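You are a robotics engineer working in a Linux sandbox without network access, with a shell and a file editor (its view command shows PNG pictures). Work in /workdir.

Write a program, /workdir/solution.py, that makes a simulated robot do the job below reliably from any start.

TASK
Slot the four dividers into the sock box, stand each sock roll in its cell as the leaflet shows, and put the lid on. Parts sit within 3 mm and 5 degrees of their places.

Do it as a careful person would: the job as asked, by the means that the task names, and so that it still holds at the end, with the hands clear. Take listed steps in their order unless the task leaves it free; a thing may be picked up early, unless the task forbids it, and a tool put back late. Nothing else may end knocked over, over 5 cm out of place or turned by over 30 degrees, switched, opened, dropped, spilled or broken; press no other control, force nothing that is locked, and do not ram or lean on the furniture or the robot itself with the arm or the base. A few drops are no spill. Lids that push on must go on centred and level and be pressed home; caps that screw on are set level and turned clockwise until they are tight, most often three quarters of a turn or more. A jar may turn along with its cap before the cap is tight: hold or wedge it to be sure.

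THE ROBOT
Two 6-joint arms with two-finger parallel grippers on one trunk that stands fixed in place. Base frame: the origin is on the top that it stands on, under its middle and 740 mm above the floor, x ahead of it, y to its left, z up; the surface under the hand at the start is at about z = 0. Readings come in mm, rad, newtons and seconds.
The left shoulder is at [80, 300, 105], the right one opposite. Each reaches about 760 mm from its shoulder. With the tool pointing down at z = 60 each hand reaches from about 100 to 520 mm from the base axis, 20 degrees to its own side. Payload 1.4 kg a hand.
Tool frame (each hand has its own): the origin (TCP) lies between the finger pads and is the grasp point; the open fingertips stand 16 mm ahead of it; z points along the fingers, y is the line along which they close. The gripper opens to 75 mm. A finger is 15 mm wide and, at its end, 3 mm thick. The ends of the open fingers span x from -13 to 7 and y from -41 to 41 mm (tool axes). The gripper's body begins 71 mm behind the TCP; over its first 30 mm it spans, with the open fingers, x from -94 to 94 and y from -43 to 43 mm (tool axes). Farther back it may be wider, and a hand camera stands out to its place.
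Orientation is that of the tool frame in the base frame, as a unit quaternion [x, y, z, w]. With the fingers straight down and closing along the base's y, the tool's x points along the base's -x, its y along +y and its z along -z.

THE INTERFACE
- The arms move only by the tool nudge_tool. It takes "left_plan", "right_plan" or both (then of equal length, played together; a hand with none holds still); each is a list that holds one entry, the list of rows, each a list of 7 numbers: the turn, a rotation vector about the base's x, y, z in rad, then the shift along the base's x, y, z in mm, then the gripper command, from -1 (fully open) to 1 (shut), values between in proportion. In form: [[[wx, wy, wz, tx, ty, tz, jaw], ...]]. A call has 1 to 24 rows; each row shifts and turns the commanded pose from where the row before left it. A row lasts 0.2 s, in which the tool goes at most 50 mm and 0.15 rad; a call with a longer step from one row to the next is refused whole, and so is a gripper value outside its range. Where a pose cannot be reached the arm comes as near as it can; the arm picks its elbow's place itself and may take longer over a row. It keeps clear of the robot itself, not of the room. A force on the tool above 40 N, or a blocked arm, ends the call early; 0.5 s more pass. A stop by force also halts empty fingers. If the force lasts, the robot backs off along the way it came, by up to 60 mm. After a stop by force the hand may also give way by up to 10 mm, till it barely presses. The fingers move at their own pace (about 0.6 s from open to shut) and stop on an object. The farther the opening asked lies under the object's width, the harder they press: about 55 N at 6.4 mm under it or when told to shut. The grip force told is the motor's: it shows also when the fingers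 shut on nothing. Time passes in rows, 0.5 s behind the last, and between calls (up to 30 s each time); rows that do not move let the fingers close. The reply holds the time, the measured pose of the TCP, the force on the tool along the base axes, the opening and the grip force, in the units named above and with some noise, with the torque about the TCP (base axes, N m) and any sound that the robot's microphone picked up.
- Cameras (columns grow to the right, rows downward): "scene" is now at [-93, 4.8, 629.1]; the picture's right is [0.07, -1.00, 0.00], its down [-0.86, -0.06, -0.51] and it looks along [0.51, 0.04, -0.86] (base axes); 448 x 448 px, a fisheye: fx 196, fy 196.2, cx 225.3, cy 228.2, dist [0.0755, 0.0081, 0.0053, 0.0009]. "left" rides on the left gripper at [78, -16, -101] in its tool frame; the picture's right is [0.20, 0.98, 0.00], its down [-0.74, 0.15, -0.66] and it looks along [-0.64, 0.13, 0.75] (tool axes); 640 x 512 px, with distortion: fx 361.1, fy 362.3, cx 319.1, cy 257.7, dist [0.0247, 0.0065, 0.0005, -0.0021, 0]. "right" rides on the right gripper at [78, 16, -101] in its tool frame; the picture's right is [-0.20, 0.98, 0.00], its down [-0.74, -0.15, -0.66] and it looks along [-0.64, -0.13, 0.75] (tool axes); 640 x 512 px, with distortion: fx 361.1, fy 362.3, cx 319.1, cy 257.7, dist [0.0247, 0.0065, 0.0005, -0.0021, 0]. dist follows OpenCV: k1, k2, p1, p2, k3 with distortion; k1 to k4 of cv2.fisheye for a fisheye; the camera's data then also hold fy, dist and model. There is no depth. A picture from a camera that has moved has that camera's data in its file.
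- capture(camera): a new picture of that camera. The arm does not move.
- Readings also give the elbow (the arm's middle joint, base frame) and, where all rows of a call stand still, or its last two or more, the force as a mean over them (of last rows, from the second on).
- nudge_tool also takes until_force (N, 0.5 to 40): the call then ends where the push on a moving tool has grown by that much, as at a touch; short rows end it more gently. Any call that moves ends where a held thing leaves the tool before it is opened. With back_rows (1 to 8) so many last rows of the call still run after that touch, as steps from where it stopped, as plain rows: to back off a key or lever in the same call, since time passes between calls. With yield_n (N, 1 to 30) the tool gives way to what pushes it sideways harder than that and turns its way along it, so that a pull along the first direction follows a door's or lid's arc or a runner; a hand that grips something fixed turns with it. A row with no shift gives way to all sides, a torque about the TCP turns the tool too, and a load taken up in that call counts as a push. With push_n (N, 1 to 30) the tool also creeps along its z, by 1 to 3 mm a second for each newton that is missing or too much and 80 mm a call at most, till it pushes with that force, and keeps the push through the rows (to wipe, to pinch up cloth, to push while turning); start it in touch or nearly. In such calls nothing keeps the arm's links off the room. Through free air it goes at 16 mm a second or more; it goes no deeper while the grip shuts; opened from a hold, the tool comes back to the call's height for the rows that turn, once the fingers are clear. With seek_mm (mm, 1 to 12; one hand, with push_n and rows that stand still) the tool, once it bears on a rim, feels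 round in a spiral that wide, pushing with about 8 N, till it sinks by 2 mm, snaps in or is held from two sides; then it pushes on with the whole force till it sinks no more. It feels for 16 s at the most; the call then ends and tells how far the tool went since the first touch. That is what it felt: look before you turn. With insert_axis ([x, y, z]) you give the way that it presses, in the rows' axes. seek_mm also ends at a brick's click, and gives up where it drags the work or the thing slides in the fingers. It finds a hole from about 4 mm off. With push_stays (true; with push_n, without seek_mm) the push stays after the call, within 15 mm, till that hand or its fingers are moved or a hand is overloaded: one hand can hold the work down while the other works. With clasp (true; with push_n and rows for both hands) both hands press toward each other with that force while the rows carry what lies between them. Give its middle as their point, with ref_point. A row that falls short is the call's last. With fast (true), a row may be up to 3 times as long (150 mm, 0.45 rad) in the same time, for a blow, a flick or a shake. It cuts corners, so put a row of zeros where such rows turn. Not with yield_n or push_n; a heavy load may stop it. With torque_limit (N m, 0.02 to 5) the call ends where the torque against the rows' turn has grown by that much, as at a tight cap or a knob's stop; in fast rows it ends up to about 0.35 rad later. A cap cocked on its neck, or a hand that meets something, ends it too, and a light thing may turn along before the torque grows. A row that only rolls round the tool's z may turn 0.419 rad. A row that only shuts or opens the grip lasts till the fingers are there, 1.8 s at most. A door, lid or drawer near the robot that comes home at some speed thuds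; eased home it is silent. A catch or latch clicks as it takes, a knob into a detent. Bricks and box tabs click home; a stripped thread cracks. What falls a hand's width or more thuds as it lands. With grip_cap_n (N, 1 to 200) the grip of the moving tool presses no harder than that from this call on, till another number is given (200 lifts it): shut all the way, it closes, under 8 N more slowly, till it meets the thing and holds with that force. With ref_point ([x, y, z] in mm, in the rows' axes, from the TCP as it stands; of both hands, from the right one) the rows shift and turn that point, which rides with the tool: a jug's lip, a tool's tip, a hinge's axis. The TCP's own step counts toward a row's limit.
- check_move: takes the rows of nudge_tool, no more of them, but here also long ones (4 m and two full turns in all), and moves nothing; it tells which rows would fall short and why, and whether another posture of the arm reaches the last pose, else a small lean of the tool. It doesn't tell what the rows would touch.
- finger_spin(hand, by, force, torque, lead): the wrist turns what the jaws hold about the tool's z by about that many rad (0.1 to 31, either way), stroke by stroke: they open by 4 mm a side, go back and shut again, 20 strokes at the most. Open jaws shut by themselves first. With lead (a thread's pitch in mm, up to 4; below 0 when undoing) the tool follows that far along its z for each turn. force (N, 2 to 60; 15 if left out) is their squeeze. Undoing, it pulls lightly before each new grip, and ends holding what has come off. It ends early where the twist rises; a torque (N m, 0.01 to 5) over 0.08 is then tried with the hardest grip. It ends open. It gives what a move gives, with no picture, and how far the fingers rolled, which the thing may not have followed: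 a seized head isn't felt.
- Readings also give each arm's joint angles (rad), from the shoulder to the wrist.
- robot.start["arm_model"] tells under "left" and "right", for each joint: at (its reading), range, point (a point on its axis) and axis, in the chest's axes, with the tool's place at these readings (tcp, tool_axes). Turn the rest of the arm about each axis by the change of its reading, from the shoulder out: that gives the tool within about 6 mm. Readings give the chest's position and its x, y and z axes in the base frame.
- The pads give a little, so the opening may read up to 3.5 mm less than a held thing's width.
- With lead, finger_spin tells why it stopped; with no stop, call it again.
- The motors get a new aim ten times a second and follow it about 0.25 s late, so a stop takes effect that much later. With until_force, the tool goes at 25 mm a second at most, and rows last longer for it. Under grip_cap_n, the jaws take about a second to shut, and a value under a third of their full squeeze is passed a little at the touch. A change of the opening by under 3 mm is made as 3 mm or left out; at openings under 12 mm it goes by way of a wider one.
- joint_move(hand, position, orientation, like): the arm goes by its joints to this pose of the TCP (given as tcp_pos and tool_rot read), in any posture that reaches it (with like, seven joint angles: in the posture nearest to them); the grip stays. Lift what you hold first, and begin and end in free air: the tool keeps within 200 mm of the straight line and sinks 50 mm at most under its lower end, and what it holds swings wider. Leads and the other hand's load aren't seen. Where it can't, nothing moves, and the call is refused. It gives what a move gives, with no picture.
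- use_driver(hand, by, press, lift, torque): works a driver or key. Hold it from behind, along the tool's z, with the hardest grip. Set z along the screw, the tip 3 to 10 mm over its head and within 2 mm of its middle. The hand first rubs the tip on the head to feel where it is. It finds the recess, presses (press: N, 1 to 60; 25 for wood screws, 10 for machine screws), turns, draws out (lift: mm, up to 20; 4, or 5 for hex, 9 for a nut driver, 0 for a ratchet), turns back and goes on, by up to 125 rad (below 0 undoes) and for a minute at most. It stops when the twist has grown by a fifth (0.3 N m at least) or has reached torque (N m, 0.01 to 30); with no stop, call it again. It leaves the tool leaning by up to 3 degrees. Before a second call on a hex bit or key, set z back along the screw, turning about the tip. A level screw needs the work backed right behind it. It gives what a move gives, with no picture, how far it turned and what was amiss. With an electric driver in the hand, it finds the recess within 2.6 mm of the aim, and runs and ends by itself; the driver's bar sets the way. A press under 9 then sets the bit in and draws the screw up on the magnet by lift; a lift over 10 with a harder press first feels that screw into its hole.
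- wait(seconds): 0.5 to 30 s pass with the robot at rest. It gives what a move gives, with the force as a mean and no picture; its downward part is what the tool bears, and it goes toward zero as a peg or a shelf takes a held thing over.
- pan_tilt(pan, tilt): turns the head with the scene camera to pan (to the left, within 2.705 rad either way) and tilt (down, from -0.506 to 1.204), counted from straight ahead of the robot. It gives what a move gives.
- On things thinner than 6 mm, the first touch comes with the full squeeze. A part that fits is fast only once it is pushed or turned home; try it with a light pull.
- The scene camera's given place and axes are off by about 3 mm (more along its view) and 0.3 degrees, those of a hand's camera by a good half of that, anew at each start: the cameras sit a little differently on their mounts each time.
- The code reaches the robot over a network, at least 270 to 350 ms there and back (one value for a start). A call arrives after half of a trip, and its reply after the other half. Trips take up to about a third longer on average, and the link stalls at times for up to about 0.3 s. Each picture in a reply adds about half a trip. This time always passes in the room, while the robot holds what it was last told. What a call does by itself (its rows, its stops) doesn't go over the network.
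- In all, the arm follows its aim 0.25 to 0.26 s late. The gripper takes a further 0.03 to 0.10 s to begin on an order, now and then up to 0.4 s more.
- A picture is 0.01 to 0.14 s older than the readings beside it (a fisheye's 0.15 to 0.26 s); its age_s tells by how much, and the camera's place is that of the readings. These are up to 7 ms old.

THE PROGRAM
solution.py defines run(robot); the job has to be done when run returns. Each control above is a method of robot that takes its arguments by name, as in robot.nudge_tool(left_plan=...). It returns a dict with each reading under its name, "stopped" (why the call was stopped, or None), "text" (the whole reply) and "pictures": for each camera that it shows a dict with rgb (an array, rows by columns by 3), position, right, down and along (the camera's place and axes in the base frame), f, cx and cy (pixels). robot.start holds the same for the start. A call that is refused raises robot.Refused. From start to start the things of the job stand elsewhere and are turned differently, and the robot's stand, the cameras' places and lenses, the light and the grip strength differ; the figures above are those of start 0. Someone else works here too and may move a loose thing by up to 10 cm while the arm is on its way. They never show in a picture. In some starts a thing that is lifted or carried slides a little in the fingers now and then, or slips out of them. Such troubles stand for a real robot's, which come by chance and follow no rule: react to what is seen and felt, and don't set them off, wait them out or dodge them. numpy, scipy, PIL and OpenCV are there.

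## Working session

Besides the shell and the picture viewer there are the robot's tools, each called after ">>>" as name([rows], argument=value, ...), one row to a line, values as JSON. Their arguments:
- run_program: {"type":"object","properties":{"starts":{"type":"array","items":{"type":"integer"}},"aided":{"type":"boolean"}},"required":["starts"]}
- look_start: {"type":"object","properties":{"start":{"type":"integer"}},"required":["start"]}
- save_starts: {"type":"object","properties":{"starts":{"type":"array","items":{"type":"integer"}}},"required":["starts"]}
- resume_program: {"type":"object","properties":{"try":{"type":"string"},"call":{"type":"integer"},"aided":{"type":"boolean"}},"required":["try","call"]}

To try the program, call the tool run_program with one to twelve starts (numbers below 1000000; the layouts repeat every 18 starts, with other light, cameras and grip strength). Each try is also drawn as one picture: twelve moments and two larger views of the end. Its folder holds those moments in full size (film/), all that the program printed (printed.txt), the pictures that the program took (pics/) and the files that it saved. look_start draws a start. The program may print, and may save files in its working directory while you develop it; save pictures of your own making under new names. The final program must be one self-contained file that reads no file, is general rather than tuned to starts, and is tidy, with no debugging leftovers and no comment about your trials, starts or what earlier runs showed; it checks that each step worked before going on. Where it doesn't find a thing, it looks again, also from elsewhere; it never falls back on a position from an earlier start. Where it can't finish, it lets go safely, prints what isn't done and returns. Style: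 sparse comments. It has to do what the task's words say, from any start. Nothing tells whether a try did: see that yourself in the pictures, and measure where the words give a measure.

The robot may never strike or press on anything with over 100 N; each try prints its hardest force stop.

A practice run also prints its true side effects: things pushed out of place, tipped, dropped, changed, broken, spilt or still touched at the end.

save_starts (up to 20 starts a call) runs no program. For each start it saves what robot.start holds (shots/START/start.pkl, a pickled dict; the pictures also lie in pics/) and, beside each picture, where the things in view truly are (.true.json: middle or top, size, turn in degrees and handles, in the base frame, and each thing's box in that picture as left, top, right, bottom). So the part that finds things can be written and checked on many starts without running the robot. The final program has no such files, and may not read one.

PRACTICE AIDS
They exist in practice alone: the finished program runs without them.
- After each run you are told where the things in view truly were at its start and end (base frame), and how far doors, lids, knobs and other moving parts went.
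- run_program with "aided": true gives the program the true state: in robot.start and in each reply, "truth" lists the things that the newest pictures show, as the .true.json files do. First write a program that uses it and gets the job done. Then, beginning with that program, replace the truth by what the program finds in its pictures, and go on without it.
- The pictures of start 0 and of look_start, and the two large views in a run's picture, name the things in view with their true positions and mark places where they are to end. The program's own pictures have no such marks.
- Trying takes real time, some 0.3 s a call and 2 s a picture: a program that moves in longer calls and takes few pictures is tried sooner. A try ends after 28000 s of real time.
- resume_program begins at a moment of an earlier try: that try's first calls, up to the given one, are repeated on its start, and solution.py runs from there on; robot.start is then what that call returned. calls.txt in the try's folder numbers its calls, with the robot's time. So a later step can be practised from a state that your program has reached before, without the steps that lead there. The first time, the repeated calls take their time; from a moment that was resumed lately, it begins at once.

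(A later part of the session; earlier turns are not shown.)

```bash
cd /workdir && cat src/a_geom.py src/b_arm.py
```

```text
"""Assembles the sock organiser: dividers, sock rolls, lid. Lengths are in mm, angles in rad."""
from contextlib import suppress

import cv2
import numpy as np
from scipy.ndimage import map_coordinates, maximum_filter, uniform_filter1d
from scipy.optimize import linear_sum_assignment
from scipy.signal import fftconvolve
from scipy.spatial.transform import Rotation as Rot

DEG = np.pi / 180
X, Y, Z = np.eye(3)
DOWN = np.diag([-1.0, 1.0, -1.0])

# The product's measures. The box's x runs from its label to its back, a divider's x along it.
BOX, WALL, RIM, FLOOR = np.array([116.0, 137.0]), 7.0, 80.0, 6.0
PITCH = np.array([74.0, 88.0])
LENGTH, THICK, TALL, CHAMFER = {'long': 258.0, 'short': 216.0}, {'long': 4.0, 'short': 3.5}, 48.0, 3.0
ROLL_R, ROLL_H, SPIRAL = 24.0, 64.0, 8.4
LID_BAR, LID_TOP, LID_PLUG, KNOB_R, KNOB_TOP = 19.0, 11.0, 5.0, 14.0, 35.0
SHEET, SHEET_LEAN, PANEL = np.array([420.0, 297.0]), 28.5 * DEG, np.array([0, -151.3, 64.5])


class Trouble(Exception):
    """A step did not work out."""


# ---------------------------------------------------------------- geometry

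def unit(v):
    v = np.asarray(v, float)
    return v / (np.linalg.norm(v, axis=-1, keepdims=True) + 1e-12)


def rot(v):
    return Rot.from_rotvec(v).as_matrix()


def rotvec(R):
    return Rot.from_matrix(R).as_rotvec()


def frame(p=(0, 0, 0), R=None):
    T = np.eye(4)
    T[:3, 3] = p
    if R is not None:
        T[:3, :3] = R
    return T


def upright(p, yaw=0.0):
    return frame(p, rot(Z * yaw))


def yaw_of(T):
    return np.arctan2(T[1, 0], T[0, 0])


def wrap(a, period=2 * np.pi):
    return (a + period / 2) % period - period / 2


def inv(T):
    return frame(-T[:3, :3].T @ T[:3, 3], T[:3, :3].T)


def apply(T, P):
    return np.asarray(P, float) @ T[:3, :3].T + T[:3, 3]


def shifted(T, d):
    return frame(T[:3, 3] + d, T[:3, :3])


def twist(d):
    return frame(d[3:], rot(d[:3]))


def untwist(T):
    return np.r_[rotvec(T[:3, :3]), T[:3, 3]]


def adjoint(T):
    """Carries a twist from the frame T into the frame in which T is given."""
    A = np.kron(np.eye(2), T[:3, :3])
    A[3:, :3] = np.cross(T[:3, 3], T[:3, :3].T).T
    return A


def spread(turn, shift):
    """Covariance of a twist, from deviations in degrees and mm."""
    return np.diag(np.r_[np.ones(3) * turn * DEG, np.ones(3) * shift] ** 2)


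def tool_at(p, yaw, lean=0.0):
    """Fingers down with the camera looking along yaw; lean tips them that way."""
    return frame(p, rot(Z * yaw) @ rot(-Y * lean) @ DOWN)


def grid(*axes):
    return np.stack(np.meshgrid(*axes, indexing='ij'), -1).reshape(-1, len(axes)).astype(float)


def ring(radius, z, n=16):
    a = np.arange(n) * 2 * np.pi / n
    return np.c_[radius * np.cos(a), radius * np.sin(a), np.full(n, z)]


class Kinematics:
    JOINTS = [0, 1, 3, 4, 5, 6]

    def __init__(self, model, chest):
        self.home = np.array(model['at'])[self.JOINTS]
        self.low, self.high = np.array(model['range'])[self.JOINTS].T
        self.point = np.array(model['point'])[self.JOINTS] + chest
        self.axis = unit(np.array(model['axis'])[self.JOINTS])
        self.tool = frame(model['tcp'] + chest, Rot.from_matrix(np.array(model['tool_axes']).T).as_matrix())
        self.base = self.point[0] * [1, 1, 0]
        self.cross = np.array([np.cross(a, np.eye(3)).T for a in self.axis])

    def chain(self, q):
        """Tool frames, joint points and joint axes for rows of joint angles."""
        d = np.atleast_2d(q) - self.home
        T = np.tile(np.eye(4), (len(d), 1, 1))
        points, axes = [], []
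        for j, K in enumerate(self.cross):
            points.append(T[:, :3, :3] @ self.point[j] + T[:, :3, 3])
            axes.append(T[:, :3, :3] @ self.axis[j])
            step = np.tile(np.eye(4), (len(d), 1, 1))
            step[:, :3, :3] += np.sin(d[:, j, None, None]) * K + (1 - np.cos(d[:, j, None, None])) * (K @ K)
            step[:, :3, 3] = self.point[j] - step[:, :3, :3] @ self.point[j]
            T = T @ step
        return T @ self.tool, np.stack(points, 1), np.stack(axes, 1)

    def pose(self, q):
        return self.chain(q)[0][0]

    def jacobian(self, q):
        """Twist of the tool in its own frame for each joint."""
        T, P, A = (a[0] for a in self.chain(q))
        return np.c_[A @ T[:3, :3], np.cross(A, T[:3, 3] - P) @ T[:3, :3]].T

    def solve(self, goals):
        """Joint angles for each tool frame; NaN where there are none."""
        goals = np.asarray(goals).reshape(-1, 4, 4)
        wrist = goals[:, :3, :3] @ apply(inv(self.tool), self.point[5]) + goals[:, :3, 3] - self.base
        ahead = self.tool[:3, 3] - self.base
        q = np.tile(self.home, (len(goals), 1))
        q[:, 0] += self.axis[0, 2] * (np.arctan2(wrist[:, 1], wrist[:, 0]) - np.arctan2(ahead[1], ahead[0]))
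        T, _, A = self.chain(q)
        q[:, 5] += np.arctan2((np.cross(T[:, :3, 1], goals[:, :3, 1]) * A[:, 5]).sum(1), (T[:, :3, 1] * goals[:, :3, 1]).sum(1))
        for _ in range(25):
            T, P, A = self.chain(q)
            e = np.c_[rotvec(goals[:, :3, :3] @ T[:, :3, :3].transpose(0, 2, 1)), (goals - T)[:, :3, 3] / 200]
            if np.abs(e).max() < 2e-5:
                break
            J = np.concatenate([A, np.cross(A, T[:, None, :3, 3] - P) / 200], 2)
            dq = np.linalg.solve(J @ J.transpose(0, 2, 1) + 1e-3 * np.eye(6), J @ e[..., None])[..., 0]
            q += dq * np.minimum(1, 0.4 / (np.abs(dq).max(1, keepdims=True) + 1e-9))
        q[:, 5] = wrap(q[:, 5])
        q[np.abs(e).max(1) > 1e-3] = np.nan
        return q

    def margin(self, q):
        """Least angle to a joint's end or to the stretched elbow."""
        m = np.minimum(q - self.low - [0, 0, 0.3, 0, 0, 0], self.high - q).min(-1)
        return np.where(np.isnan(m), -9.0, m)


# ---------------------------------------------------------------- arms

LINK = 45.0


class Solid:
    """A block about the frame T, widened by a radius."""

    def __init__(self, T, half, radius=0.0):
        self.T, self.back, self.half, self.radius = T, inv(T), np.array(half, float), radius

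    def hull(self):
        P = grid(*[[-1, 0, 1]] * 3) * self.half
        return apply(self.T, (P[:, None] + ring(self.radius, 0, 8)).reshape(-1, 3))

    def gap(self, P):
        d = np.abs(apply(self.back, P)) - self.half
        a, b, c = np.moveaxis(d, -1, 0)
        flat = np.hypot(np.maximum(a, 0), np.maximum(b, 0)) + np.minimum(np.maximum(a, b), 0) - self.radius
        return np.hypot(np.maximum(flat, 0), np.maximum(c, 0)) + np.minimum(np.maximum(flat, c), 0)


def block(T, half, height, radius=0.0):
    return Solid(T @ frame(Z * height / 2), [*half, height / 2], radius)


def post(p, radius, height):
    return block(frame([p[0], p[1], 0]), [0, 0], height, radius)


MAST = [Solid(frame([-83, 0, 305], rot(-Y * 0.32)), [17, 15, 270]), block(frame(), [36, 36], 70), post([0, 0], 52, 40)]
KEEP_OFF = [Solid(frame([-68, 0, 305], rot(-Y * 0.32)), [0, 0, 285], 32), block(frame([-4, 0, 0]), [41, 41], 80), post([-4, 0], 34, 112), post([0, 0], 57, 52)]


def link_points(P):
    """Points along the links, from the wrist to the shoulder."""
    return np.stack([P[:, 5], P[:, 4]] + [P[:, j] + s * (P[:, j - 1] - P[:, j]) for j in (3, 2) for s in np.arange(5) / 5] + [P[:, 1]], 1)


def hand_hulls(width):
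    """Convex parts of the hand that its camera sees, in the tool frame."""
    tip = [[9, 0, 17], [9, 3, 17], [-5, 0, 17], [-5, 3, 17]]
    knee = [[9, 0, -13], [9, 8, -13], [-26, 0, -10], [-26, 8, -13]]
    root = [[10, 28, -52], [10, 28, -72], [10, 0, -72], [-62, 0, -62], [-62, 28, -62]]
    parts = [(np.array(P) + [0, width / 2, 0]) * [1, s, 1] for s in (1, -1) for P in (tip + knee, knee + root)]
    return parts + [grid([-60, 10], np.array([-38, 28]) + width / 2, [-63, -75]), grid([-90, 8], [-46, 46], [-70, -85])]


def hand_balls(width, side):
    """Rows of x, y, z and radius that fill the hand, in the tool frame."""
    finger = np.array([[6.5, 1.5, 14.5, 1.5], [-2.5, 1.5, 14.5, 1.5], [5.5, 2.5, 2, 2.5], [-11, 2.5, 2, 2.5], [4, 3.8, -12, 3.8],
                       [-9, 3.8, -12, 3.8], [-22, 3.8, -12, 3.8], [1, 7, -26, 7], [-15, 7, -26, 7], [-30, 7, -28, 7],
                       [-2, 12, -45, 12], [-22, 12, -45, 12], [-42, 12, -48, 12], [-4, 14, -62, 14], [-48, 14, -62, 14]])
    finger[:, 1] += width / 2
    body = np.r_[np.c_[grid([-78, -52, -26, 0], [-30, 0, 30], [-86]), np.full(12, 17)], np.c_[grid([-90], [-40, 40], [-76, -96]), np.full(4, 6)]]
    return np.r_[finger, finger * [1, -1, 1, 1], body, [[78, -16 * side, -101, 22], [45, -10 * side, -112, 16]]]


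class Arm:
    # How far off may be: the joints' zeros, the tool's frame, the arm's foot, and each joint by its play.
    ERRORS = np.r_[np.array([0.5, 0.2, 0.5, 2, 2, 2, 0.3, 0.3, 0.3]) * DEG, 2, 2, 2, np.array([0.3, 1, 0.1]) * DEG, 7, 7, 2,
                   np.array([0.13, 0.13, 0.08, 0.16, 0.2, 0.1]) * DEG]
    SAG = 0.0019 * DEG  # of the shoulder, for each mm that the wrist stands out

    def __init__(self, robot, name, chest):
        self.robot, self.name, self.side = robot, name, 1 if name == 'left' else -1
        self.kin = Kinematics(robot.start['arm_model'][name], chest)
        self.read(robot.start)
        self.aim, self.sent, self.opening, self.adrift, self.calibrated = self.q, self.kin.pose(self.q), 75.0, False, False
        self.held, self.hold = None, None  # the thing in the fingers, and its frame in the tool's
        self.stand = [post(self.kin.base, 61, 120), block(frame(self.kin.base - Y * 50 * self.side), [45, 61], 48)]
        self.barred = []  # joint angles that the robot would not go to
        self.lag = np.array([[-2, -2, -4, -6, -7, -9], [2, 4, 2, 8, 7, 9]]) / 1000
        self.mount = inv(self.told) @ View(robot.start['pictures'][name]).T
        self.bias, self.doubt, self.seen_at = np.zeros(24), np.diag(self.ERRORS ** 2), self.q
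        self.raised = self.kin.solve([tool_at(self.kin.base + [r, 0, z], 0, lean * DEG) for r, z, lean in
                                      ((270, 195, 15), (350, 215, 28), (200, 190, 10), (300, 260, 40), (430, 230, 40))])

    def read(self, reply):
        """Takes the readings; the tool's pose is told more finely than the joints."""
        name = self.name
        q = np.array(reply[name + '_joint angles'])[Kinematics.JOINTS]
        self.told = frame(reply[name + '_tcp_pos'], Rot.from_quat(reply[name + '_tool_rot']).as_matrix())
        weight = np.array([1000, 1000, 1000, 8, 8, 8])
        J = self.kin.jacobian(q) * weight[:, None]
        self.q = q + np.linalg.solve(J.T @ J + 800 ** 2 * np.eye(6), J.T @ (weight * untwist(inv(self.kin.pose(q)) @ self.told)))
        self.reply, self.width, self.force = reply, reply[name + '_width'], np.array(reply[name + '_wrist_force'])

    def offset(self, q):
        wrist = self.kin.chain(np.nan_to_num(q))[1][:, 5] - self.kin.base
        return self.bias[:6] + self.bias[18:] + np.outer(self.SAG * np.hypot(wrist[:, 0], wrist[:, 1]), np.eye(6)[1])

    def foot(self):
        return frame(self.kin.base) @ twist(self.bias[12:18]) @ frame(-self.kin.base)

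    def chain(self, q):
        """True tool frames and joint points, as far as the camera has shown them."""
        T, P, _ = self.kin.chain(q + self.offset(q))
        return self.foot() @ T @ twist(self.bias[6:12]), apply(self.foot(), P)

    def pose(self, q=None):
        return self.chain(self.q if q is None else q)[0][0]

    def solve(self, goals):
        q = self.kin.solve(inv(self.foot()) @ np.asarray(goals) @ inv(twist(self.bias[6:12])))
        return q - self.offset(q - self.offset(q))

    def effect(self):
        """Twist of the camera for each error."""
        J = self.kin.jacobian(self.q)
        return adjoint(inv(self.mount)) @ np.c_[J, np.eye(6), adjoint(inv(self.pose()) @ frame(self.kin.base)), J]

    def camera(self):
        """The camera's frame and its covariance; the joints' play is known only near where it was last seen."""
        keep = np.r_[np.ones(18), np.full(6, np.exp(-np.linalg.norm(self.q - self.seen_at) / 0.5 - 0.05))]
        self.bias, self.seen_at = self.bias * keep, self.q
        self.doubt = self.doubt * np.outer(keep, keep) + np.diag((1 - keep ** 2) * self.ERRORS ** 2)
        return self.pose() @ self.mount, self.effect() @ self.doubt @ self.effect().T

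    def learn(self, error, C):
        """Takes in by what twist the camera was seen to be off."""
        H = self.effect()
        gain = self.doubt @ H.T @ np.linalg.inv(H @ self.doubt @ H.T + C)
        self.bias = self.bias + gain @ error
        self.doubt = self.doubt - gain @ H @ self.doubt

    def forget(self, T, C):
        """Allows for the frame T, which the arm goes by, to be off by the covariance C."""
        A = adjoint(shifted(T, -self.kin.base))
        self.doubt[12:18, 12:18] += A @ C @ A.T
        self.calibrated = False

    def centre(self, y):
        """Moves the tool's frame sideways to where the pads were seen to meet."""
        self.bias[10] += y
        self.mount, self.hold = shifted(self.mount, -Y * y), shifted(self.hold, -Y * y)

    def gaps(self, q, solids, width=None):
        """For rows of joint angles: the least gap of arm and load to the robot or the solids, and the height of hand and load."""
        def parts(T, P):
            return np.einsum('nij,kj->nki', T[:, :3, :3], balls[:, :3]) + T[:, None, :3, 3], link_points(P)

        def least(solids, hand, links):
            points, radii = np.concatenate([hand, links], 1), np.r_[balls[:, 3], np.full(links.shape[1], LINK)]
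            return [(solid.gap(points) - radii).min(1) for solid in solids]

        q, balls = np.nan_to_num(q), hand_balls(self.opening if width is None else width, self.side)
        if self.held:
            balls = np.r_[balls, np.c_[apply(self.hold, self.held.balls[:, :3]), self.held.balls[:, 3]]]
        hand, links = parts(*self.kin.chain(q)[:2])  # the robot keeps clear of itself by its readings
        own = np.linalg.norm(hand[:, :, None] - links[:, None, -6:], axis=3).min(2) - LINK - 3
        gaps = [(own - balls[:, 3]).min(1)] + least(self.stand, hand, links[:, :0]) + least(KEEP_OFF, hand, links)
        gaps += [150 * (np.linalg.norm(q - at, axis=1) - 0.15) for at in self.barred]
        hand, links = parts(*self.chain(q))
        gaps += [links[..., 2].min(1) - LINK] + least(solids, hand, links)
        return np.c_[np.min(gaps, 0), (hand[..., 2] - balls[:, 3]).min(1)]

    def body(self):
        """The arm as solids."""
        T, P = self.chain(self.q)
        links = [Solid(frame(p), [0, 0, LINK], LINK) for p in link_points(P)[0]]
        return links + self.stand + [Solid(T[0] @ frame([0, 0, -55]), [100, 60, 75])]

    def send(self, aims):
        """Plays a row for each of the aimed joint angles. The robot rounds rows, so what is cut off goes into the next."""
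        rows = []
        for T in self.kin.chain(aims)[0]:
            turn, shift = rotvec(T[:3, :3] @ self.sent[:3, :3].T).round(4), (T - self.sent)[:3, 3].round(1)
            self.sent = frame(self.sent[:3, 3] + shift, rot(turn) @ self.sent[:3, :3])
            rows.append([*turn.tolist(), *shift.tolist(), float(1 - self.opening / 37.5)])
        self.aim = aims[-1]
        for i in range(0, len(rows), 24):
            self.read(self.robot.nudge_tool(**{self.name + '_plan': [rows[i:i + 24]]}))
            if short := 'out of reach' in self.reply['text']:
                self.barred.append(aims[min(np.linalg.norm(aims - self.q, axis=1).argmin() + 1, len(aims) - 1)])
            if self.reply['stopped'] or short:
                self.aim, self.sent, self.adrift = self.q, self.kin.pose(self.q), True
                raise Trouble(f"{self.name} arm stopped: {self.reply['stopped'] or 'out of reach'}")
            if self.dropped():
                raise Trouble(f'the {self.held} has left the fingers')

    def dropped(self):
        return self.held and self.width < self.held.width / 2 - 0.5

    def steps(self, a, b, pace):
        """Joint angles from a to b, so close that the tool goes about pace mm from one to the next."""
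        T = self.kin.chain(np.linspace(a, b, 9))[0]
        way = np.linalg.norm(np.diff(T[:, :3, 3], axis=0), axis=1).max()
        turn = np.linalg.norm(rotvec(T[1:, :3, :3] @ T[:-1, :3, :3].transpose(0, 2, 1)), axis=1).max()
        return np.linspace(a, b, 1 + max(1, int(np.ceil(8 * max(way, 310 * turn) / pace))))[1:]

    def follow(self, path, pace=40.0, learn=0.2):
        """Follows joint angles, aiming past each by what friction holds the joint back."""
        aims, at, way = [self.aim], self.q, np.zeros(6)
        for q in path:
            go = np.abs(q - at) > 0.0007
            way = np.where(go, np.sign(q - at), way)
            aims += list(self.steps(aims[-1], np.where(go, q - np.where(way > 0, *self.lag), aims[-1]), pace))
            at = np.where(go, q, at)
        ease = [aims[-1] + (aims[-2] - aims[-1]) * s for s in (0.4, 0.1, 0, 0)]
        self.send(aims[1:-1] + ease)
        miss = np.clip(self.q - self.aim - np.where(way > 0, *self.lag), -0.006, 0.006) * (way != 0)
        self.lag += learn * miss * np.array([np.where(way > 0, 1, 0.3), np.where(way > 0, 0.3, 1)])

    def glide(self, goal, pace=15.0, learn=0.2):
        """Goes straight to a pose."""
        T = self.pose()
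        d = untwist(inv(T) @ goal)
        n = int(max(np.linalg.norm(d[3:]), 310 * np.linalg.norm(d[:3])) / pace * 1.1) + 1
        path = self.solve([T @ twist(d * (k + 1) / n) for k in range(n)])
        if self.kin.margin(path).min() < -0.01:
            raise Trouble(f'{self.name} arm cannot reach')
        self.follow(path, min(2 * pace + 6, 42), learn)

    def sink(self, goal, heights, give, learn=0.0):
        """Goes down to a pose by steps, till something holds it back by more than give; returns the height that is left."""
        left = heights[0]
        for height in heights:
            height = max(height, left - give - 1.5)
            self.glide(shifted(goal, Z * height), 3, learn)
            left = (self.pose() - goal)[2, 3]
            if left > height + give or self.force[2] > 25:
                break
        return left

    def settle(self, goal, point=(0, 0, 0), near=0.7, turn=0.006, tries=5):
        """Creeps to a pose; the big joints make up, at the point, for steps that are too fine for the wrist."""
        for _ in range(tries):
            e = untwist(inv(self.pose()) @ goal)
            off = e[3:] + np.cross(e[:3], point)
            if np.linalg.norm(off) < near and np.linalg.norm(e[:3]) < turn:
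                break
            J = self.kin.jacobian(self.q)
            dq = np.linalg.solve(J, e)
            dq[3:] *= np.abs(dq[3:]) > 0.6 * turn
            J = J[3:] + np.cross(J[:3].T, point).T
            dq[:3] = np.linalg.solve(J[:, :3], off - J[:, 3:] @ dq[3:])
            self.follow([self.q + np.clip(dq, -0.1, 0.1)], 8, 0.4)

    def way_up(self, T, height, back=0.0):
        """Joint angles that rise from a pose; they tip the tool and draw it in no more than the reach asks for."""
        radial = (T[:3, 3] - self.kin.base) * [1, 1, 0]
        out, behind, draw = unit(radial), unit(np.cross(Z, T[:3, 1])), np.clip(0.75 * (np.linalg.norm(radial) - 250), -75, 150)
        for tip in sorted(np.arange(-21, 31, 3) * DEG, key=abs):
            q = self.solve([frame(T[:3, 3] + Z * height * s + (behind * back - out * tip * draw) * s ** 2,
                                  rot(np.cross(out, Z) * tip * s ** 2) @ T[:3, :3]) for s in np.linspace(0, 1, 7)])
            if self.kin.margin(q).min() > 0.02:
                return q
        raise Trouble(f'{self.name} arm cannot reach')

    def rise(self, height=95.0):
        """Goes up till hand and load are that high."""
        missing = height - self.gaps([self.q], [])[0, 1]
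        if missing > 3:
            self.follow(self.way_up(self.pose(), missing)[1:], 20)

    def travel(self, goal, solids):
        """Goes to joint angles above the rolls, by way of raised poses or a random search where the straight way is blocked."""
        start, known = self.q, {}
        ends = self.gaps([start, goal], solids) - 2

        def free(a, b, gain=45):
            if (key := (a.tobytes(), b.tobytes(), gain)) not in known:
                q = self.steps(a, b, 10)
                need = np.minimum(*(end + np.outer(np.linalg.norm(q - at, axis=1), [gain, 45]) for end, at in zip(ends, (start, goal))))
                known[key] = (self.gaps(q, solids) >= np.minimum(need, [15, 15 + ROLL_H])).all()
            return known[key]

        def vias(raised, *ends):
            return [np.r_[a[0], raised[1:5], b[5]] for a, b in ends]

        middle, ways = (start + goal) / 2, [[]]
        for q in self.raised:
            ways += [vias(q, (a, a)) for a in (middle, start, goal)]
            ways += [vias(q, (start, start), (goal, goal)), vias(q, (start, start), (start, goal), (goal, goal)),
                     vias(q, (start, start), (goal, start), (goal, goal)), vias(q, (start, start), (start, 0 * q), (goal, 0 * q), (goal, goal))]
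            ways += [vias(q, (start, start)) + vias(p, (goal, goal)) for p in self.raised]
        ways = sorted(([start, *way, goal] for way in ways), key=lambda way: np.linalg.norm(np.diff(way, axis=0), axis=1).sum())
        way = next((way[1:] for way in ways if all(free(a, b) for a, b in zip(way, way[1:]))), None)
        self.follow(way or self.search(start, goal, lambda a, b: free(a, b, 8)))
        if self.adrift:
            with suppress(self.robot.Refused):
                self.read(self.robot.joint_move(hand=self.name, position=self.sent[:3, 3].tolist(), like=self.reply[self.name + '_joint angles'],
                                                orientation=Rot.from_matrix(self.sent[:3, :3]).as_quat().tolist()))
                self.adrift = False

    def search(self, start, goal, free):
        """A way between joint angles: trees of free steps grow from both ends till they meet."""
        def nearest(tree, q):
            return min(tree, key=lambda way: np.linalg.norm(way[-1] - q))

        trees, rng = ([[start]], [[goal]]), np.random.default_rng(0)
        for k in range(3000):
            target = np.clip(rng.normal((start + goal) / 2, np.abs(start - goal) / 2 + 0.4), self.kin.low + [0.1, 0.1, 0.4, 0.1, 0.1, 0.1], self.kin.high - 0.1)
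            way = nearest(trees[k % 2], target)
            q = way[-1] + unit(target - way[-1]) * min(0.35, np.linalg.norm(target - way[-1]))
            if self.pose(q)[2, 2] < -0.6 and free(way[-1], q):
                trees[k % 2].append(way + [q])
                other = nearest(trees[1 - k % 2], q)
                if free(q, other[-1]):
                    way, short = (way + [q] + other[::-1])[::-1 if k % 2 else 1], []
                    while len(way) > 1:
                        way = way[next((i for i in range(len(way) - 1, 1, -1) if free(way[0], way[i])), 1):]
                        short.append(way[0])
                    return short
        raise Trouble(f'no free way for the {self.name} arm')

    def grip(self, opening):
        """The fingers shake the arm toward its aim, so the aim is first brought to where it stands."""
        self.send([self.q - self.lag.mean(0)] * 2)
        self.opening = opening
        self.send([self.aim] * 3)

    def look(self, picture, table):
        view = View(picture, table)
        view.T, view.C = self.camera()
        for P in hand_hulls(self.width):
            view.hide(apply(inv(self.mount), P), 6)
        return view

    def fix(self, view, model, T):
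        """Corrects the arm's pose and the view's by a thing that stands at T."""
        A = adjoint(inv(view.T) @ T)
        back = np.linalg.inv(A)
        fit = Fit(view, model, T, back @ view.C @ back.T + spread(0.15, 0.7), 50 if view.C[2, 2] > DEG ** 2 / 4 else 25)
        if fit.hits >= 25 and fit.share > 0.55 and fit.strain < 45:
            C = np.linalg.inv(fit.H + np.linalg.inv(spread(30, 300)))
            self.learn(-A @ C @ fit.pull, A @ (C + spread(0.05, 0.2)) @ A.T)
            view.T, view.C = self.pose() @ self.mount, self.effect() @ self.doubt @ self.effect().T
            fit.good = True
        return fit
```

```bash
cd /workdir && sed -n 300,320p src/f_job.py && cat src/e_things.py src/z_run.py && cat dev/ed.py mk.sh dev/r1.py dev/dbg.py dev/fakeall.sh
```

```text
        T = end @ inv(arm.hold)
        if np.linalg.norm((arm.pose() - T)[:2, 3]) > 15:
            self.lift(arm, 92)
            self.travel(arm, arm.way_up(T, 96 - end[2, 3])[-1])
            self.look(arm, arm.held.seat is not None)
        way = arm.way_up(shifted(T, Z * 5), max((arm.pose() - T)[2, 3] - 5, 0))
        arm.follow(way[-2::-1], 15)
        left = arm.sink(T, [2.5, 0, -2.5, -5, -7.5], 1.5)
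        arm.settle(shifted(T, Z * (left + 1.5)), arm.hold[:3, 3], 0.6, 0.008, 8)
        self.release(arm)

    def spots(self, part):
        """Free places near a part: for a divider along its own line, for a roll anywhere in good reach."""
        solids = self.solids(self.left, part) + self.left.stand + [block(self.box, BOX, RIM)]
        if not isinstance(part, Roll):
            spots = [part.T @ frame(X * d) for d in (70, -70)]
            return [T for T in spots if min(solid.gap(apply(T, part.balls[:, :3])).min() for solid in solids) > 15]
        P = GROUND[::6, ::6][self.top[::6, ::6]]
        P = P[np.abs(np.linalg.norm(P - self.left.kin.base, axis=1) - 335) < 85]
        room = np.min([solid.gap(P + Z * 5) for solid in solids + [post(self.rack, 110, 20)]], 0) - ROLL_R
        cost = np.linalg.norm(P - part.T[:3, 3], axis=1) + 20 * np.maximum(45 - room, 0) + 3 * np.maximum(120 - P[:, 0], 0)


# ---------------------------------------------------------------- the parts

PAD = frame([2, 0, -5])  # the tool's frame from the middle of its pads


def border(T, bar, height):
    """The four sides of a frame as big as the box."""
    return [block(T @ frame(u * (a - bar / 2)), np.abs(u * bar / 2 + t * b)[:2], height) for u, t, a, b in sides(BOX)]


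class Part:
    """A part at the frame T. Once it is in the box, seat is the frame in the box's at which it belongs."""
    lift, symmetry = 90, 2

    def __init__(self, name, T):
        self.name, self.T, self.seat, self.checked = name, T, None, False

    def __str__(self):
        return f'{self.name} {type(self).__name__.lower()}'

    def turned(self, T):
        return [T @ upright([0, 0, 0], 2 * np.pi * k / self.symmetry) for k in range(self.symmetry)]


class Divider(Part):
    width, opening, leans = 4.0, 15.0, range(0, 31, 5)

    def __init__(self, kind, T):
        super().__init__(kind, T)
        self.half, self.edges = LENGTH[kind] / 2, divider_edges(kind)
        self.balls = np.c_[grid(np.linspace(3 - self.half, self.half - 3, 15), [0], [3, TALL - 3]), np.full(30, 3)]

    def solids(self):
        return [block(self.T, [self.half, self.width / 2], TALL)]

    def astray(self, T, goal):
        """How far off its ends are at T."""
        return np.abs(apply(T - goal, np.outer([-1, 1], X * self.half))).max()

    def grasps(self, lean, final):
        """Costs and frames of the tool. For the final move, the camera has to see the end behind the fingers."""
        ends = (60, 48, 42, 36) if final else self.half + np.array([0, -30, 30])
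        return [(abs(end - ends[0]) / 5, upright([0, 0, 0], yaw) @ tool_at([end - self.half, 0, TALL - 14], 0, lean) @ PAD)
                for yaw in (0, np.pi) for end in ends]


class Roll(Part):
    width, opening, leans, symmetry = 2 * ROLL_R, 62.0, [*range(0, 56, 5), -5, -10], 24
    balls = np.r_[np.c_[ring(ROLL_R - 4, 4, 8), np.full(8, 4)], [[0, 0, ROLL_H / 2, ROLL_R]]]
    tones, score = (), 0.0

    def solids(self):
        return [block(self.T, [0, 0], ROLL_H, ROLL_R)]

    def grasps(self, lean, final):
        return [(cost, tool_at([0, 0, ROLL_H - depth], yaw, lean) @ PAD) for cost, depth in ((0, 15), (20, 6)) for yaw in np.arange(0, 360, 15) * DEG]


class Lid(Part):
    width, opening, leans, lift = 2 * KNOB_R, 54.0, range(0, 46, 5), 30
    balls = np.c_[outline(BOX - 5, 5, 25), np.full(len(outline(BOX - 5, 5, 25)), 6)]
    edges = staticmethod(lid_edges)

    def solids(self):
        return [block(self.T, BOX, LID_TOP), block(self.T, [0, 0], KNOB_TOP, KNOB_R)]

    def grasps(self, lean, final):
        return [(0, tool_at([0, 0, KNOB_TOP - 6], yaw, lean) @ PAD) for yaw in np.arange(0, 360, 10) * DEG]


def run(robot):
    job = Job(robot)
    if job.attempt(job.read_leaflet):
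        rolls = [(Roll, name, cell) for name, cell in zip(job.plan, CELLS)]
        for step in SLOTS + rolls + rolls + [COVER]:
            if not job.attempt(job.assemble, *step) and (job.left.held or not job.seated(step[2])):
                break
    for arm in job.arms:
        job.withdraw(arm)
    undone = [str(kind(name, place)) for kind, name, place in SLOTS + [(Roll, *r) for r in zip(job.plan or SOCKS, CELLS)] + [COVER]
              if not (job.seated(place) and job.seated(place).checked)]
    print('Not done: ' + ', '.join(undone) if undone else 'The box is filled and shut.')
def sub(f,a,b,n=1):
    f='/workdir/src/'+{'a':'a_geom','b':'b_arm','c':'c_view','d':'d_find','e':'e_things','f':'f_job','z':'z_run'}[f]+'.py'
    s=open(f).read(); assert s.count(a)>=1,(f,a); s=s.replace(a,b) if n==0 else s.replace(a,b,n); open(f,'w').write(s)
def between(f,a,b,new):
    f='/workdir/src/'+{'a':'a_geom','b':'b_arm','c':'c_view','d':'d_find','e':'e_things','f':'f_job','z':'z_run'}[f]+'.py'
    s=open(f).read(); i=s.index(a); j=s.index(b,i); open(f,'w').write(s[:i]+new+s[j:])
#!/bin/bash
cd /workdir; cat src/[a-y]_*.py dev/rec.py dev/dbg.py "$@" > solution.py; python3 -m py_compile solution.py

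def run(robot):
    robot = Recorder(robot)
    opt = eval(open('/workdir/dev/opt.txt').read())
    if opt.get('resume'):
        job, S = _restore(opt['resume'], robot); first = S['step']
        for a in job.arms: a.read(robot.start)
    else: job, first = Job(robot), -1
    if first >= 0 or job.attempt(job.read_leaflet):
        log(job.plan)
        rolls = [(Roll, name, cell) for name, cell in zip(job.plan, CELLS)]
        for k, step in enumerate(SLOTS + rolls + rolls + [COVER]):
            if k >= first and k in opt.get('steps', range(99)):
                checkpoint(job, k)
                if not job.attempt(job.assemble, *step) and (job.left.held or not job.seated(step[2])): log('GIVEN UP'); print('GIVEN UP', k); break
    checkpoint(job, 99)
    for arm in job.arms: job.withdraw(arm)
    print('checked', sum(p.checked for p in job.parts), 'calls', robot._n); _draw()


import sys as _sys, copy as _copy, traceback as _tb
np.set_printoptions(precision=1, suppress=True, linewidth=220)
_os.makedirs('dbg', exist_ok=True)
_LOG = open('log.txt', 'w')
def log(*a):
    print(*a, file=_LOG); _LOG.flush()
def _where(k=2):
    f, out = _sys._getframe(k), []
    while f is not None:
        if f.f_code.co_name in ('slot', 'slotted', 'stands', 'cover', 'covers', 'take', 'calibrate', 'read_leaflet', 'find_dividers', 'find_rolls', 'carry', 'drag', 'pick_lid', 'recover', 'lift', 'grasp', 'relay', 'withdraw', 'rescue'): out.append('%s:%d' % (f.f_code.co_name, f.f_lineno))
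        f = f.f_back
    return '/'.join(out[::-1])
def _dump(job, name, light=False, **extra):
    def plain(o, drop=()): return {k: v for k, v in o.__dict__.items() if k not in ('robot', 'edges', 'kin', 'held', 'arms', 'parts', 'left', 'right', 'fixtures', 'fix', 'stand') + drop}
    S = dict(job=plain(job, ('top', 'hints', 'unseen') if light else ()), things=[(type(t).__name__, plain(t)) for t in job.parts], fixtures=[s.__dict__ for s in job.fixtures],
             arms=[(plain(a, ('reply',) if light else ()), a.kin.__dict__, job.parts.index(a.held) if a.held in job.parts else None) for a in job.arms], **extra)
    try: _pickle.dump(S, open(name, 'wb'))
    except Exception as e: log('DUMP FAILED', e)
def _restore(name, robot):
    S = _pickle.load(open(name, 'rb'))
    def make(c, d):
        o = c.__new__(c); o.__dict__.update(d); return o
    job = make(Job, S['job']); job.robot = robot; job.fixtures = [make(Solid, d) for d in S['fixtures']]
    job.parts = [make(globals()[c], d) for c, d in S['things']]
    for t in job.parts:
        if isinstance(t, Divider): t.edges = Divider(t.name, t.T).edges
    job.arms = []
    for d, k, h in S['arms']:
        a = make(Arm, d); a.kin = make(Kinematics, k); a.robot = robot; a.stand = [post(a.kin.base, 61, 120), block(frame(a.kin.base - Y * 50 * a.side), [45, 61], 48)]; a.__dict__.setdefault("barred", []); a.held = None if h is None else job.parts[h]; job.arms.append(a)
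    job.left, job.right = job.arms
    return job, S
_views = []
_U = np.array([DEG] * 3 + [1] * 3)
def _draw():
    while _views:
        n, tag, v = _views.pop(0)
        im = (255 * (np.clip(v.rgb[..., ::-1], 0, 255) / 255) ** 0.8).astype(np.uint8).copy()
        for k, f in enumerate(getattr(v, 'fits', [])):
            if hasattr(f, 'uv'):
                for u, hh, vv in zip(f.uv, f.hit, f.free):
                    if vv: cv2.circle(im, tuple(int(x) for x in u.round()), 1, ((0, 255, 0) if f.model is box_edges else (255, 255, 0)) if hh else (0, 0, 255), -1)
        for r in getattr(v, 'rolls', []): cv2.circle(im, tuple(int(x) for x in v.project(r.T[:3, 3] + Z * ROLL_H)), 3, (255, 0, 255), -1)
        cv2.putText(im, '%d %s' % (n, tag), (5, 500), 0, 0.6, (255, 255, 255), 2)
        cv2.imwrite('dbg/%03d.jpg' % n, im)
_fit = Fit.__init__
def _dbg_fit(f, view, model, *a, **k):
    _fit(f, view, model, *a, **k); f.model = model
    view.__dict__.setdefault('fits', []).append(f)
    if model is not box_edges and not view.fisheye:
        log('     fit %s: hits %d share %.2f strain %.1f d' % (_where(), f.hits, f.share, f.strain), getattr(f, 'd', np.zeros(6)) / _U, 'sd', np.sqrt(np.diag(f.C)) / _U)
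Fit.__init__ = _dbg_fit
_look, _alook = Job.look, Arm.look
def _dbg_alook(self, *a):
    self._v = v = _alook(self, *a); return v
def _dbg_look(self, arm, *a, **k):
    _draw()
    n, tag = self.robot._n + 1, _where()
    _dump(self, 'dbg/%03d.pkl' % n, True, tag=tag, hand=arm.name)
    before = arm.pose()
    Arm.look = _dbg_alook
    try: return _look(self, arm, *a, **k)
    finally:
        v = arm.__dict__.pop('_v', None)
        if v:
            _views.append((n, tag, v)); f = (getattr(v, 'fits', None) or [None])[0]
            log('%3d %-5s %-30s' % (n, arm.name, tag), 'box %s hits %3d share %.2f strain %4.1f' % ('ok' if f.good else '--', f.hits, f.share, f.strain) if f else '', 'moved', (arm.pose() - before)[:3, 3], 'tcp', arm.pose()[:3, 3], 'w %.1f' % arm.width, 'rolls', len(self.loose(Roll)))
Job.look = _dbg_look
_settle = Arm.settle
def _dbg_settle(self, goal, *a, **k):
    n = self.robot._n; e0 = untwist(inv(self.pose()) @ goal)
    _settle(self, goal, *a, **k)
    log('     settle %s calls %d from' % (_where(), self.robot._n - n), e0 / _U, 'to', untwist(inv(self.pose()) @ goal) / _U, 'F', self.force)
Arm.settle = _dbg_settle
_glide = Arm.glide
def _dbg_glide(self, goal, *a, **k):
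    _glide(self, goal, *a, **k)
    log('     glide %d %s z %.1f left' % (self.robot._n, _where(), goal[2, 3]), untwist(inv(self.pose()) @ goal) / _U, 'F', self.force)
Arm.glide = _dbg_glide
_sink = Arm.sink
def _dbg_sink(self, *a, **k):
    r = _sink(self, *a, **k); log('     sink %s left %.1f' % (_where(), r), 'F', self.force); return r
Arm.sink = _dbg_sink
_choose = Job.choose
def _dbg_choose(self, arm, thing, *a, **k):
    t0 = _time.process_time(); r = _choose(self, arm, thing, *a, **k)
    if r[1] is None: log('     choose', arm.name, thing, thing.T[:3, 3], 'none')
    else:
        def yl(T): return '(yaw %.0f lean %.0f)' % (np.arctan2(-T[0, 1], T[1, 1]) / DEG, np.arccos(np.clip(-T[2, 2], -1, 1)) / DEG)
        log('     choose', arm.name, thing, thing.T[:3, 3], 'cost %.0f' % r[0], r[1][:3, 3], yl(thing.T @ r[1]), yl(r[2] @ r[1]), 't %.1f' % (_time.process_time() - t0))
    return r
Job.choose = _dbg_choose
def _wrap_check(name):
    f = getattr(Job, name)
    def g(self, arm, part):
        r = f(self, arm, part); e = untwist(inv(self.box @ part.seat) @ part.T) / _U
        log('CHECK', self.robot._n, part, r, (part.T - self.box @ part.seat)[:3, 3], e[:3]); return r
    setattr(Job, name, g)
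for _n in ('slotted', 'stands', 'covers'): _wrap_check(_n)
_complain = Job.complain
def _dbg_complain(self, t):
    _complain(self, t); _draw(); _dump(self, 'dbg/trouble_%03d.pkl_' % self.robot._n)
    log('TROUBLE', self.robot._n, repr(t), '/'.join('%s:%d' % (f.name, f.lineno) for f in _tb.extract_tb(t.__traceback__) if 'dbg' not in f.name))
Job.complain = _dbg_complain
def checkpoint(job, step):
    _draw(); _dump(job, 'cp_%03d.pkl' % job.robot._n, step=step); log('CHECKPOINT call', job.robot._n, 'step', step, 'cpu %.0f' % _time.process_time())
_search = Arm.search
def _dbg_search(self, a, b, free):
    t0 = _time.process_time()
    try: r = None; r = _search(self, a, b, free); return r
    finally: log('SEARCH', _where(), self.name, a, b, 'vias', r and len(r), 'cpu %.1f' % (_time.process_time() - t0))
Arm.search = _dbg_search
#!/bin/bash
export OMP_NUM_THREADS=1 OPENBLAS_NUM_THREADS=1; cd /workdir
printf '%s\n' "$@" | xargs -P2 -I{} sh -c 'python3 dev/fake.py {} > /tmp/f{}.txt 2>&1'
for k in "$@"; do echo "$k: $(grep -c 'release.*in box' /tmp/f$k.txt) in box, $(grep -c 'on table' /tmp/f$k.txt) on table; $(grep -v FAKE /tmp/f$k.txt | grep . | tail -2 | tr '\n' ' ' | cut -c1-160)"; grep TROUBLE /tmp/fake$k/log.txt | head -4 | cut -c1-200; done
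```

```bash
cd /workdir && cat src/c_view.py; cat dev/t76.py; cat dev/off.py
```

```text
# ---------------------------------------------------------------- pictures

class View:
    """A picture with its lens; T is the camera's frame."""

    def __init__(self, picture, table=100.0):
        self.rgb = cv2.GaussianBlur(np.asarray(picture['rgb'], np.float32), (0, 0), 0.6) + 4
        self.size = np.array(self.rgb.shape[1::-1])
        self.f, self.c = np.array([picture['f'], picture.get('fy', picture['f'])]), np.array([picture['cx'], picture['cy']])
        self.k = np.r_[picture.get('dist', []), np.zeros(5)]
        self.fisheye = picture.get('model') == 'fisheye'
        self.T = frame(picture['position'], Rot.from_matrix(np.array([picture[a] for a in ('right', 'down', 'along')]).T).as_matrix())
        self.free = np.ones(self.rgb.shape[:2], np.uint8)
        self.balance(table)

    def balance(self, table):
        """Measures colours against the table's: tone holds the logs of brightness, red to green and blue to green."""
        r, g, b = np.moveaxis(self.rgb / np.float32(table), -1, 0)
        self.light = (r + g + 0.5 * b) / 2.5
        self.channels = np.stack([r - b, self.light, 4 * r - 5.8 * g + 1.8 * b], -1)
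        self.tone = np.log(np.stack([np.cbrt(r * g * b), r / g, b / g], -1))
        warm = self.tone[..., 1] - self.tone[..., 2]
        self.wood = np.clip((warm - 0.25) / 0.25, 0, 1) * (self.tone[..., 1] < 0.75 * warm) * (self.tone[..., 1] > 0.1)

    def pixels(self, P):
        """Pixels of points in the camera's frame."""
        x, y, z = np.moveaxis(P, -1, 0)
        k = self.k
        if self.fisheye:
            r = np.hypot(x, y) + 1e-9
            t = np.minimum(np.arctan2(r, z), 1.5)
            s = t * np.polyval([*k[3::-1], 1], t * t) / r
            return np.stack([x * s, y * s], -1) * self.f + self.c
        z = np.maximum(z, 0.3 * np.hypot(x, y) + 1e-6)
        x, y = x / z, y / z
        r2 = x * x + y * y
        s = np.polyval([k[4], k[1], k[0], 1], np.minimum(r2, 2))
        return np.stack([x * s + 2 * k[2] * x * y + k[3] * (r2 + 2 * x * x), y * s + 2 * k[3] * x * y + k[2] * (r2 + 2 * y * y)], -1) * self.f + self.c

    def project(self, P):
        return self.pixels(apply(inv(self.T), P))

    def at(self, image, uv):
        flat = uv.reshape(-1, uv.shape[-2], 2).astype(np.float32)
        return cv2.remap(image, flat, None, cv2.INTER_LINEAR).reshape(uv.shape[:-1] + image.shape[2:])

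    def sample(self, image, P):
        """An image's values at points of the room, and whether these are in sight."""
        uv = self.project(P)
        return self.at(image, uv), self.at(self.free, uv) > 0

    def hide(self, P, pad=3):
        """Marks the outline of points in the camera's frame as covered."""
        if not self.fisheye:
            a, b = P[P[:, 2] > 5, None], P[P[:, 2] <= 5]
            P = np.r_[a[:, 0], (a + (b - a) * (a[..., 2:] - 5) / (a[..., 2:] - b[:, 2:])).reshape(-1, 3)]
            if not len(P):
                return
            area, P = cv2.intersectConvexConvex(cv2.convexHull(np.float32(P[:, :2] / P[:, 2:])), np.float32([[-1, -1], [1, -1], [1, 1], [-1, 1]]))
            if area <= 0:
                return
            P = np.c_[P[:, 0], np.ones(len(P))]
        hull = cv2.convexHull(self.pixels(P).round().astype(np.int32))
        cv2.fillConvexPoly(self.free, hull, 0)
        cv2.polylines(self.free, [hull], True, 0, 2 * pad + 1)

    def cover(self, solids, pad=1):
        for solid in solids:
            self.hide(apply(inv(self.T), solid.hull()), pad)


WARM, LIGHT, RED, ANY = range(4)  # oak is the warmest thing in sight, walnut the reddest


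def edge(a, b, side, channel, step=5.0, weight=1.0):
    """Rows of point, tangent, the side on which the channel is higher, that channel and a weight."""
    a, b = np.asarray(a, float), np.asarray(b, float)
    n = max(1, round(np.linalg.norm(b - a) / step))
    return np.c_[a + np.outer((np.arange(n) + 0.5) / n, b - a), np.tile([*unit(b - a), *side, channel, weight], (n, 1))]


def sides(half):
    """Outward normal, tangent, distance and half length of a rectangle's sides."""
    return [(s * u, t, a, b) for u, t, (a, b) in ((X, Y, half), (Y, X, half[::-1])) for s in (1, -1)]


def profiles(view, E, T, reach):
    """Contrast across each edge point in sight, and how its pixel moves across the edge with a twist of T."""
    P = apply(T, E[:, :3])
    uv = view.pixels(P)
    keep = (P[:, 2] > 20) & (uv > 3).all(1) & (uv < view.size - 4).all(1)
    E, P, uv = E[keep], P[keep], uv[keep]
    if not len(E):
        return E, uv, np.zeros((0, 2 * reach + 1)), np.zeros(0, bool), np.zeros((0, 6))
    t = unit(view.pixels(P + E[:, 3:6] @ T[:3, :3].T) - uv)
    n = t @ [[0, 1], [-1, 0]]
    n *= np.where(((view.pixels(P + E[:, 6:9] @ T[:3, :3].T) - uv) * n).sum(1) < 0, -1, 1)[:, None]
    across = uv[:, None] + np.arange(-reach - 1, reach + 2)[:, None] * n[:, None]
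    value = sum(view.at(view.channels, across + s * t[:, None]) for s in (-2, 0, 2)) / 3
    g = (value[:, 2:] - value[:, :-2]) / (uniform_filter1d(value[..., 1], 9, axis=1)[:, 1:-1, None] + 0.1)
    g = np.choose(E[:, 9:10].astype(int), [*np.moveaxis(g, 2, 0), np.linalg.norm(g[..., :2], axis=2)])
    free = view.at(view.free, across[:, 1:-1]) > 0
    J = np.stack([((view.pixels(apply(T @ twist(d), E[:, :3])) - uv) * n).sum(1) / d.sum() for d in np.diag([1e-4] * 3 + [0.02] * 3)], 1)
    return E, uv, g * free, free.all(1), J


class Fit:
    """Fits a model's edges, from the frame T with the covariance C; model(eye) lists the edges seen from eye."""

    def __init__(self, view, model, T, C, search=50):
        self.T, self.C, self.hits, self.share, self.strain, self.good = T, C, 0, 0.0, 0.0, False
        start, prior, d = inv(view.T) @ T, np.linalg.inv(C), np.zeros(6)

        def look(reach):
            T = start @ twist(d)
            return profiles(view, model(inv(T)[:3, 3]), T, reach)

        if search:
            E, _, g, _, J = look(search)
            if len(E) < 8:
                return
            rng, S, strength = np.random.default_rng(0), 1.5 * C, np.tanh(np.maximum(g, 0) / 0.1).astype(np.float32)
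            for blur in np.geomspace(max(search / 8, 1.5), 1, 8):
                soft = cv2.GaussianBlur(strength, (0, 1), blur) * np.sqrt(blur) * E[:, 10:11]
                D = rng.multivariate_normal(d, S, 1200, method='cholesky')
                k = np.clip((D @ J.T).round().astype(int) + search, 0, 2 * search)
                best = D[np.argsort(0.5 * ((D @ prior) * D).sum(1) - soft[np.arange(len(E)), k].sum(1))[:60]]
                d, S = best[:20].mean(0), 1.3 * np.cov(best.T) + 1e-4 * C
        for reach in (2, 2, 2) if view.fisheye else (6, 4, 3, 3, 2):
            E, uv, g, free, J = look(reach + 1)
            if free.sum() < 8:
                return
            k = 1 + np.argmax(g[:, 1:-1] * np.exp(-0.25 * np.linspace(-1, 1, 2 * reach + 1) ** 2), 1)
            a, b, c = (g[np.arange(len(g)), k + i] for i in (-1, 0, 1))
            good = free & (b > 0.025) & (b >= np.maximum(a, c))
            off = k - reach - 1 + np.clip(0.5 * (a - c) / np.minimum(a - 2 * b + c, -1e-6), -0.5, 0.5)
            step = np.zeros(6)
            for _ in range(6):
                w = good * E[:, 10] * np.minimum(b / 0.1, 1) ** 2 / (1 + ((off - J @ step) / (0.3 * reach)) ** 2) ** 2 / 0.8 ** 2
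                H = J.T @ (J * w[:, None])
                step = np.linalg.solve(H + prior, J.T @ (w * off) - prior @ d)
            d = untwist(twist(d) @ twist(step))
        self.edges, self.uv, self.free, self.hit = E, uv, free, good & (np.abs(off - J @ step) < 1)
        self.T, self.C, self.d, self.H = T @ twist(d), np.linalg.inv(H + prior), d, H
        self.pull = (H + prior) @ d
        self.hits, self.share, self.strain = self.hit.sum(), self.hit.sum() / free.sum(), d @ prior @ d
exec(open('/workdir/dev/off.py').read())
U=np.array([DEG]*3+[1]*3); out=[]
for d in sorted(glob.glob('runs/030_*')+glob.glob('runs/034_*')+glob.glob('runs/025_*')):
    k=0; last=None
    for n,tag,job,arm in looks(d,'slot:'):
        if 'slotted' in tag or not arm.held: continue
        line=int(tag.split(':')[1].split('/')[0])
        try: v=job.look(arm)
        except Exception as e: print(d,n,e); continue
        v.free=v.bare
        A=adjoint(frame(inv(arm.hold)[:3,3])); C=spread([0.3, 2, 0.25], [3, 1.5, 2.5])
        f=Fit(v,divider_edges(arm.held.name,True),arm.pose()@arm.hold,A@C@A.T,30)
        z=(arm.pose()@arm.hold)[2,3]
        out.append((d,n,line,arm.held.name,z,f.hits,f.share,getattr(f,'d',np.zeros(6))/U))
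pickle.dump(out,open('/tmp/t76.pkl','wb'))
"""Offline access to the looks of a run."""
exec(open('/workdir/dev/env.py').read())
import os
_src=open('/workdir/dev/dbg.py').read(); _pickle=pickle
exec(_src[_src.index('def _restore'):_src.index('_views = []')])
class Rb:
    def __init__(s,p): s.p=p
    def capture(s,camera): return dict(pictures={camera:pic(s.p)})
def looks(d,match='',only=None):
    R={n:r for n,name,kw,r in records(d) if name=='capture'}
    cp=sorted(glob.glob(d+'/cp_*.pkl'))
    full=pickle.load(open(cp[0],'rb'))['job'] if cp else {}
    for f in sorted(glob.glob(d+'/dbg/[0-9]*.pkl'),key=lambda f:int(os.path.basename(f)[:-4])):
        n=int(os.path.basename(f)[:-4]); S=pickle.load(open(f,'rb'))
        if match in S['tag'] and n in R and (only is None or n in only):
            p=R[n]['pictures'][S['hand']]
            job,S=_restore(f,Rb(p))
            for k in ('top','hints','unseen'):
                if k in full: setattr(job,k,full[k].copy())
            job.truth=R[n].get('truth'); job.file=p['file']
            yield n,S['tag'],job,[a for a in job.arms if a.name==S['hand']][0]
def marks(v,fits,box=None,k=3,gamma=0.8):
    im=(255*(np.clip(v.rgb[...,::-1],0,255)/255)**gamma).astype(np.uint8).copy()
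    x0,y0,x1,y1=box or (0,0,640,512); im=cv2.resize(im[y0:y1,x0:x1],None,fx=k,fy=k,interpolation=cv2.INTER_CUBIC)
    for f in fits:
        if hasattr(f,'uv'):
            for u,hh,vv in zip(f.uv,f.hit,f.free):
                cv2.circle(im,tuple(int(x) for x in ((u-[x0,y0]+.5)*k-.5).round()),1,((255,255,0) if hh else (0,0,255)) if vv else (255,0,0),-1)
    return im
```

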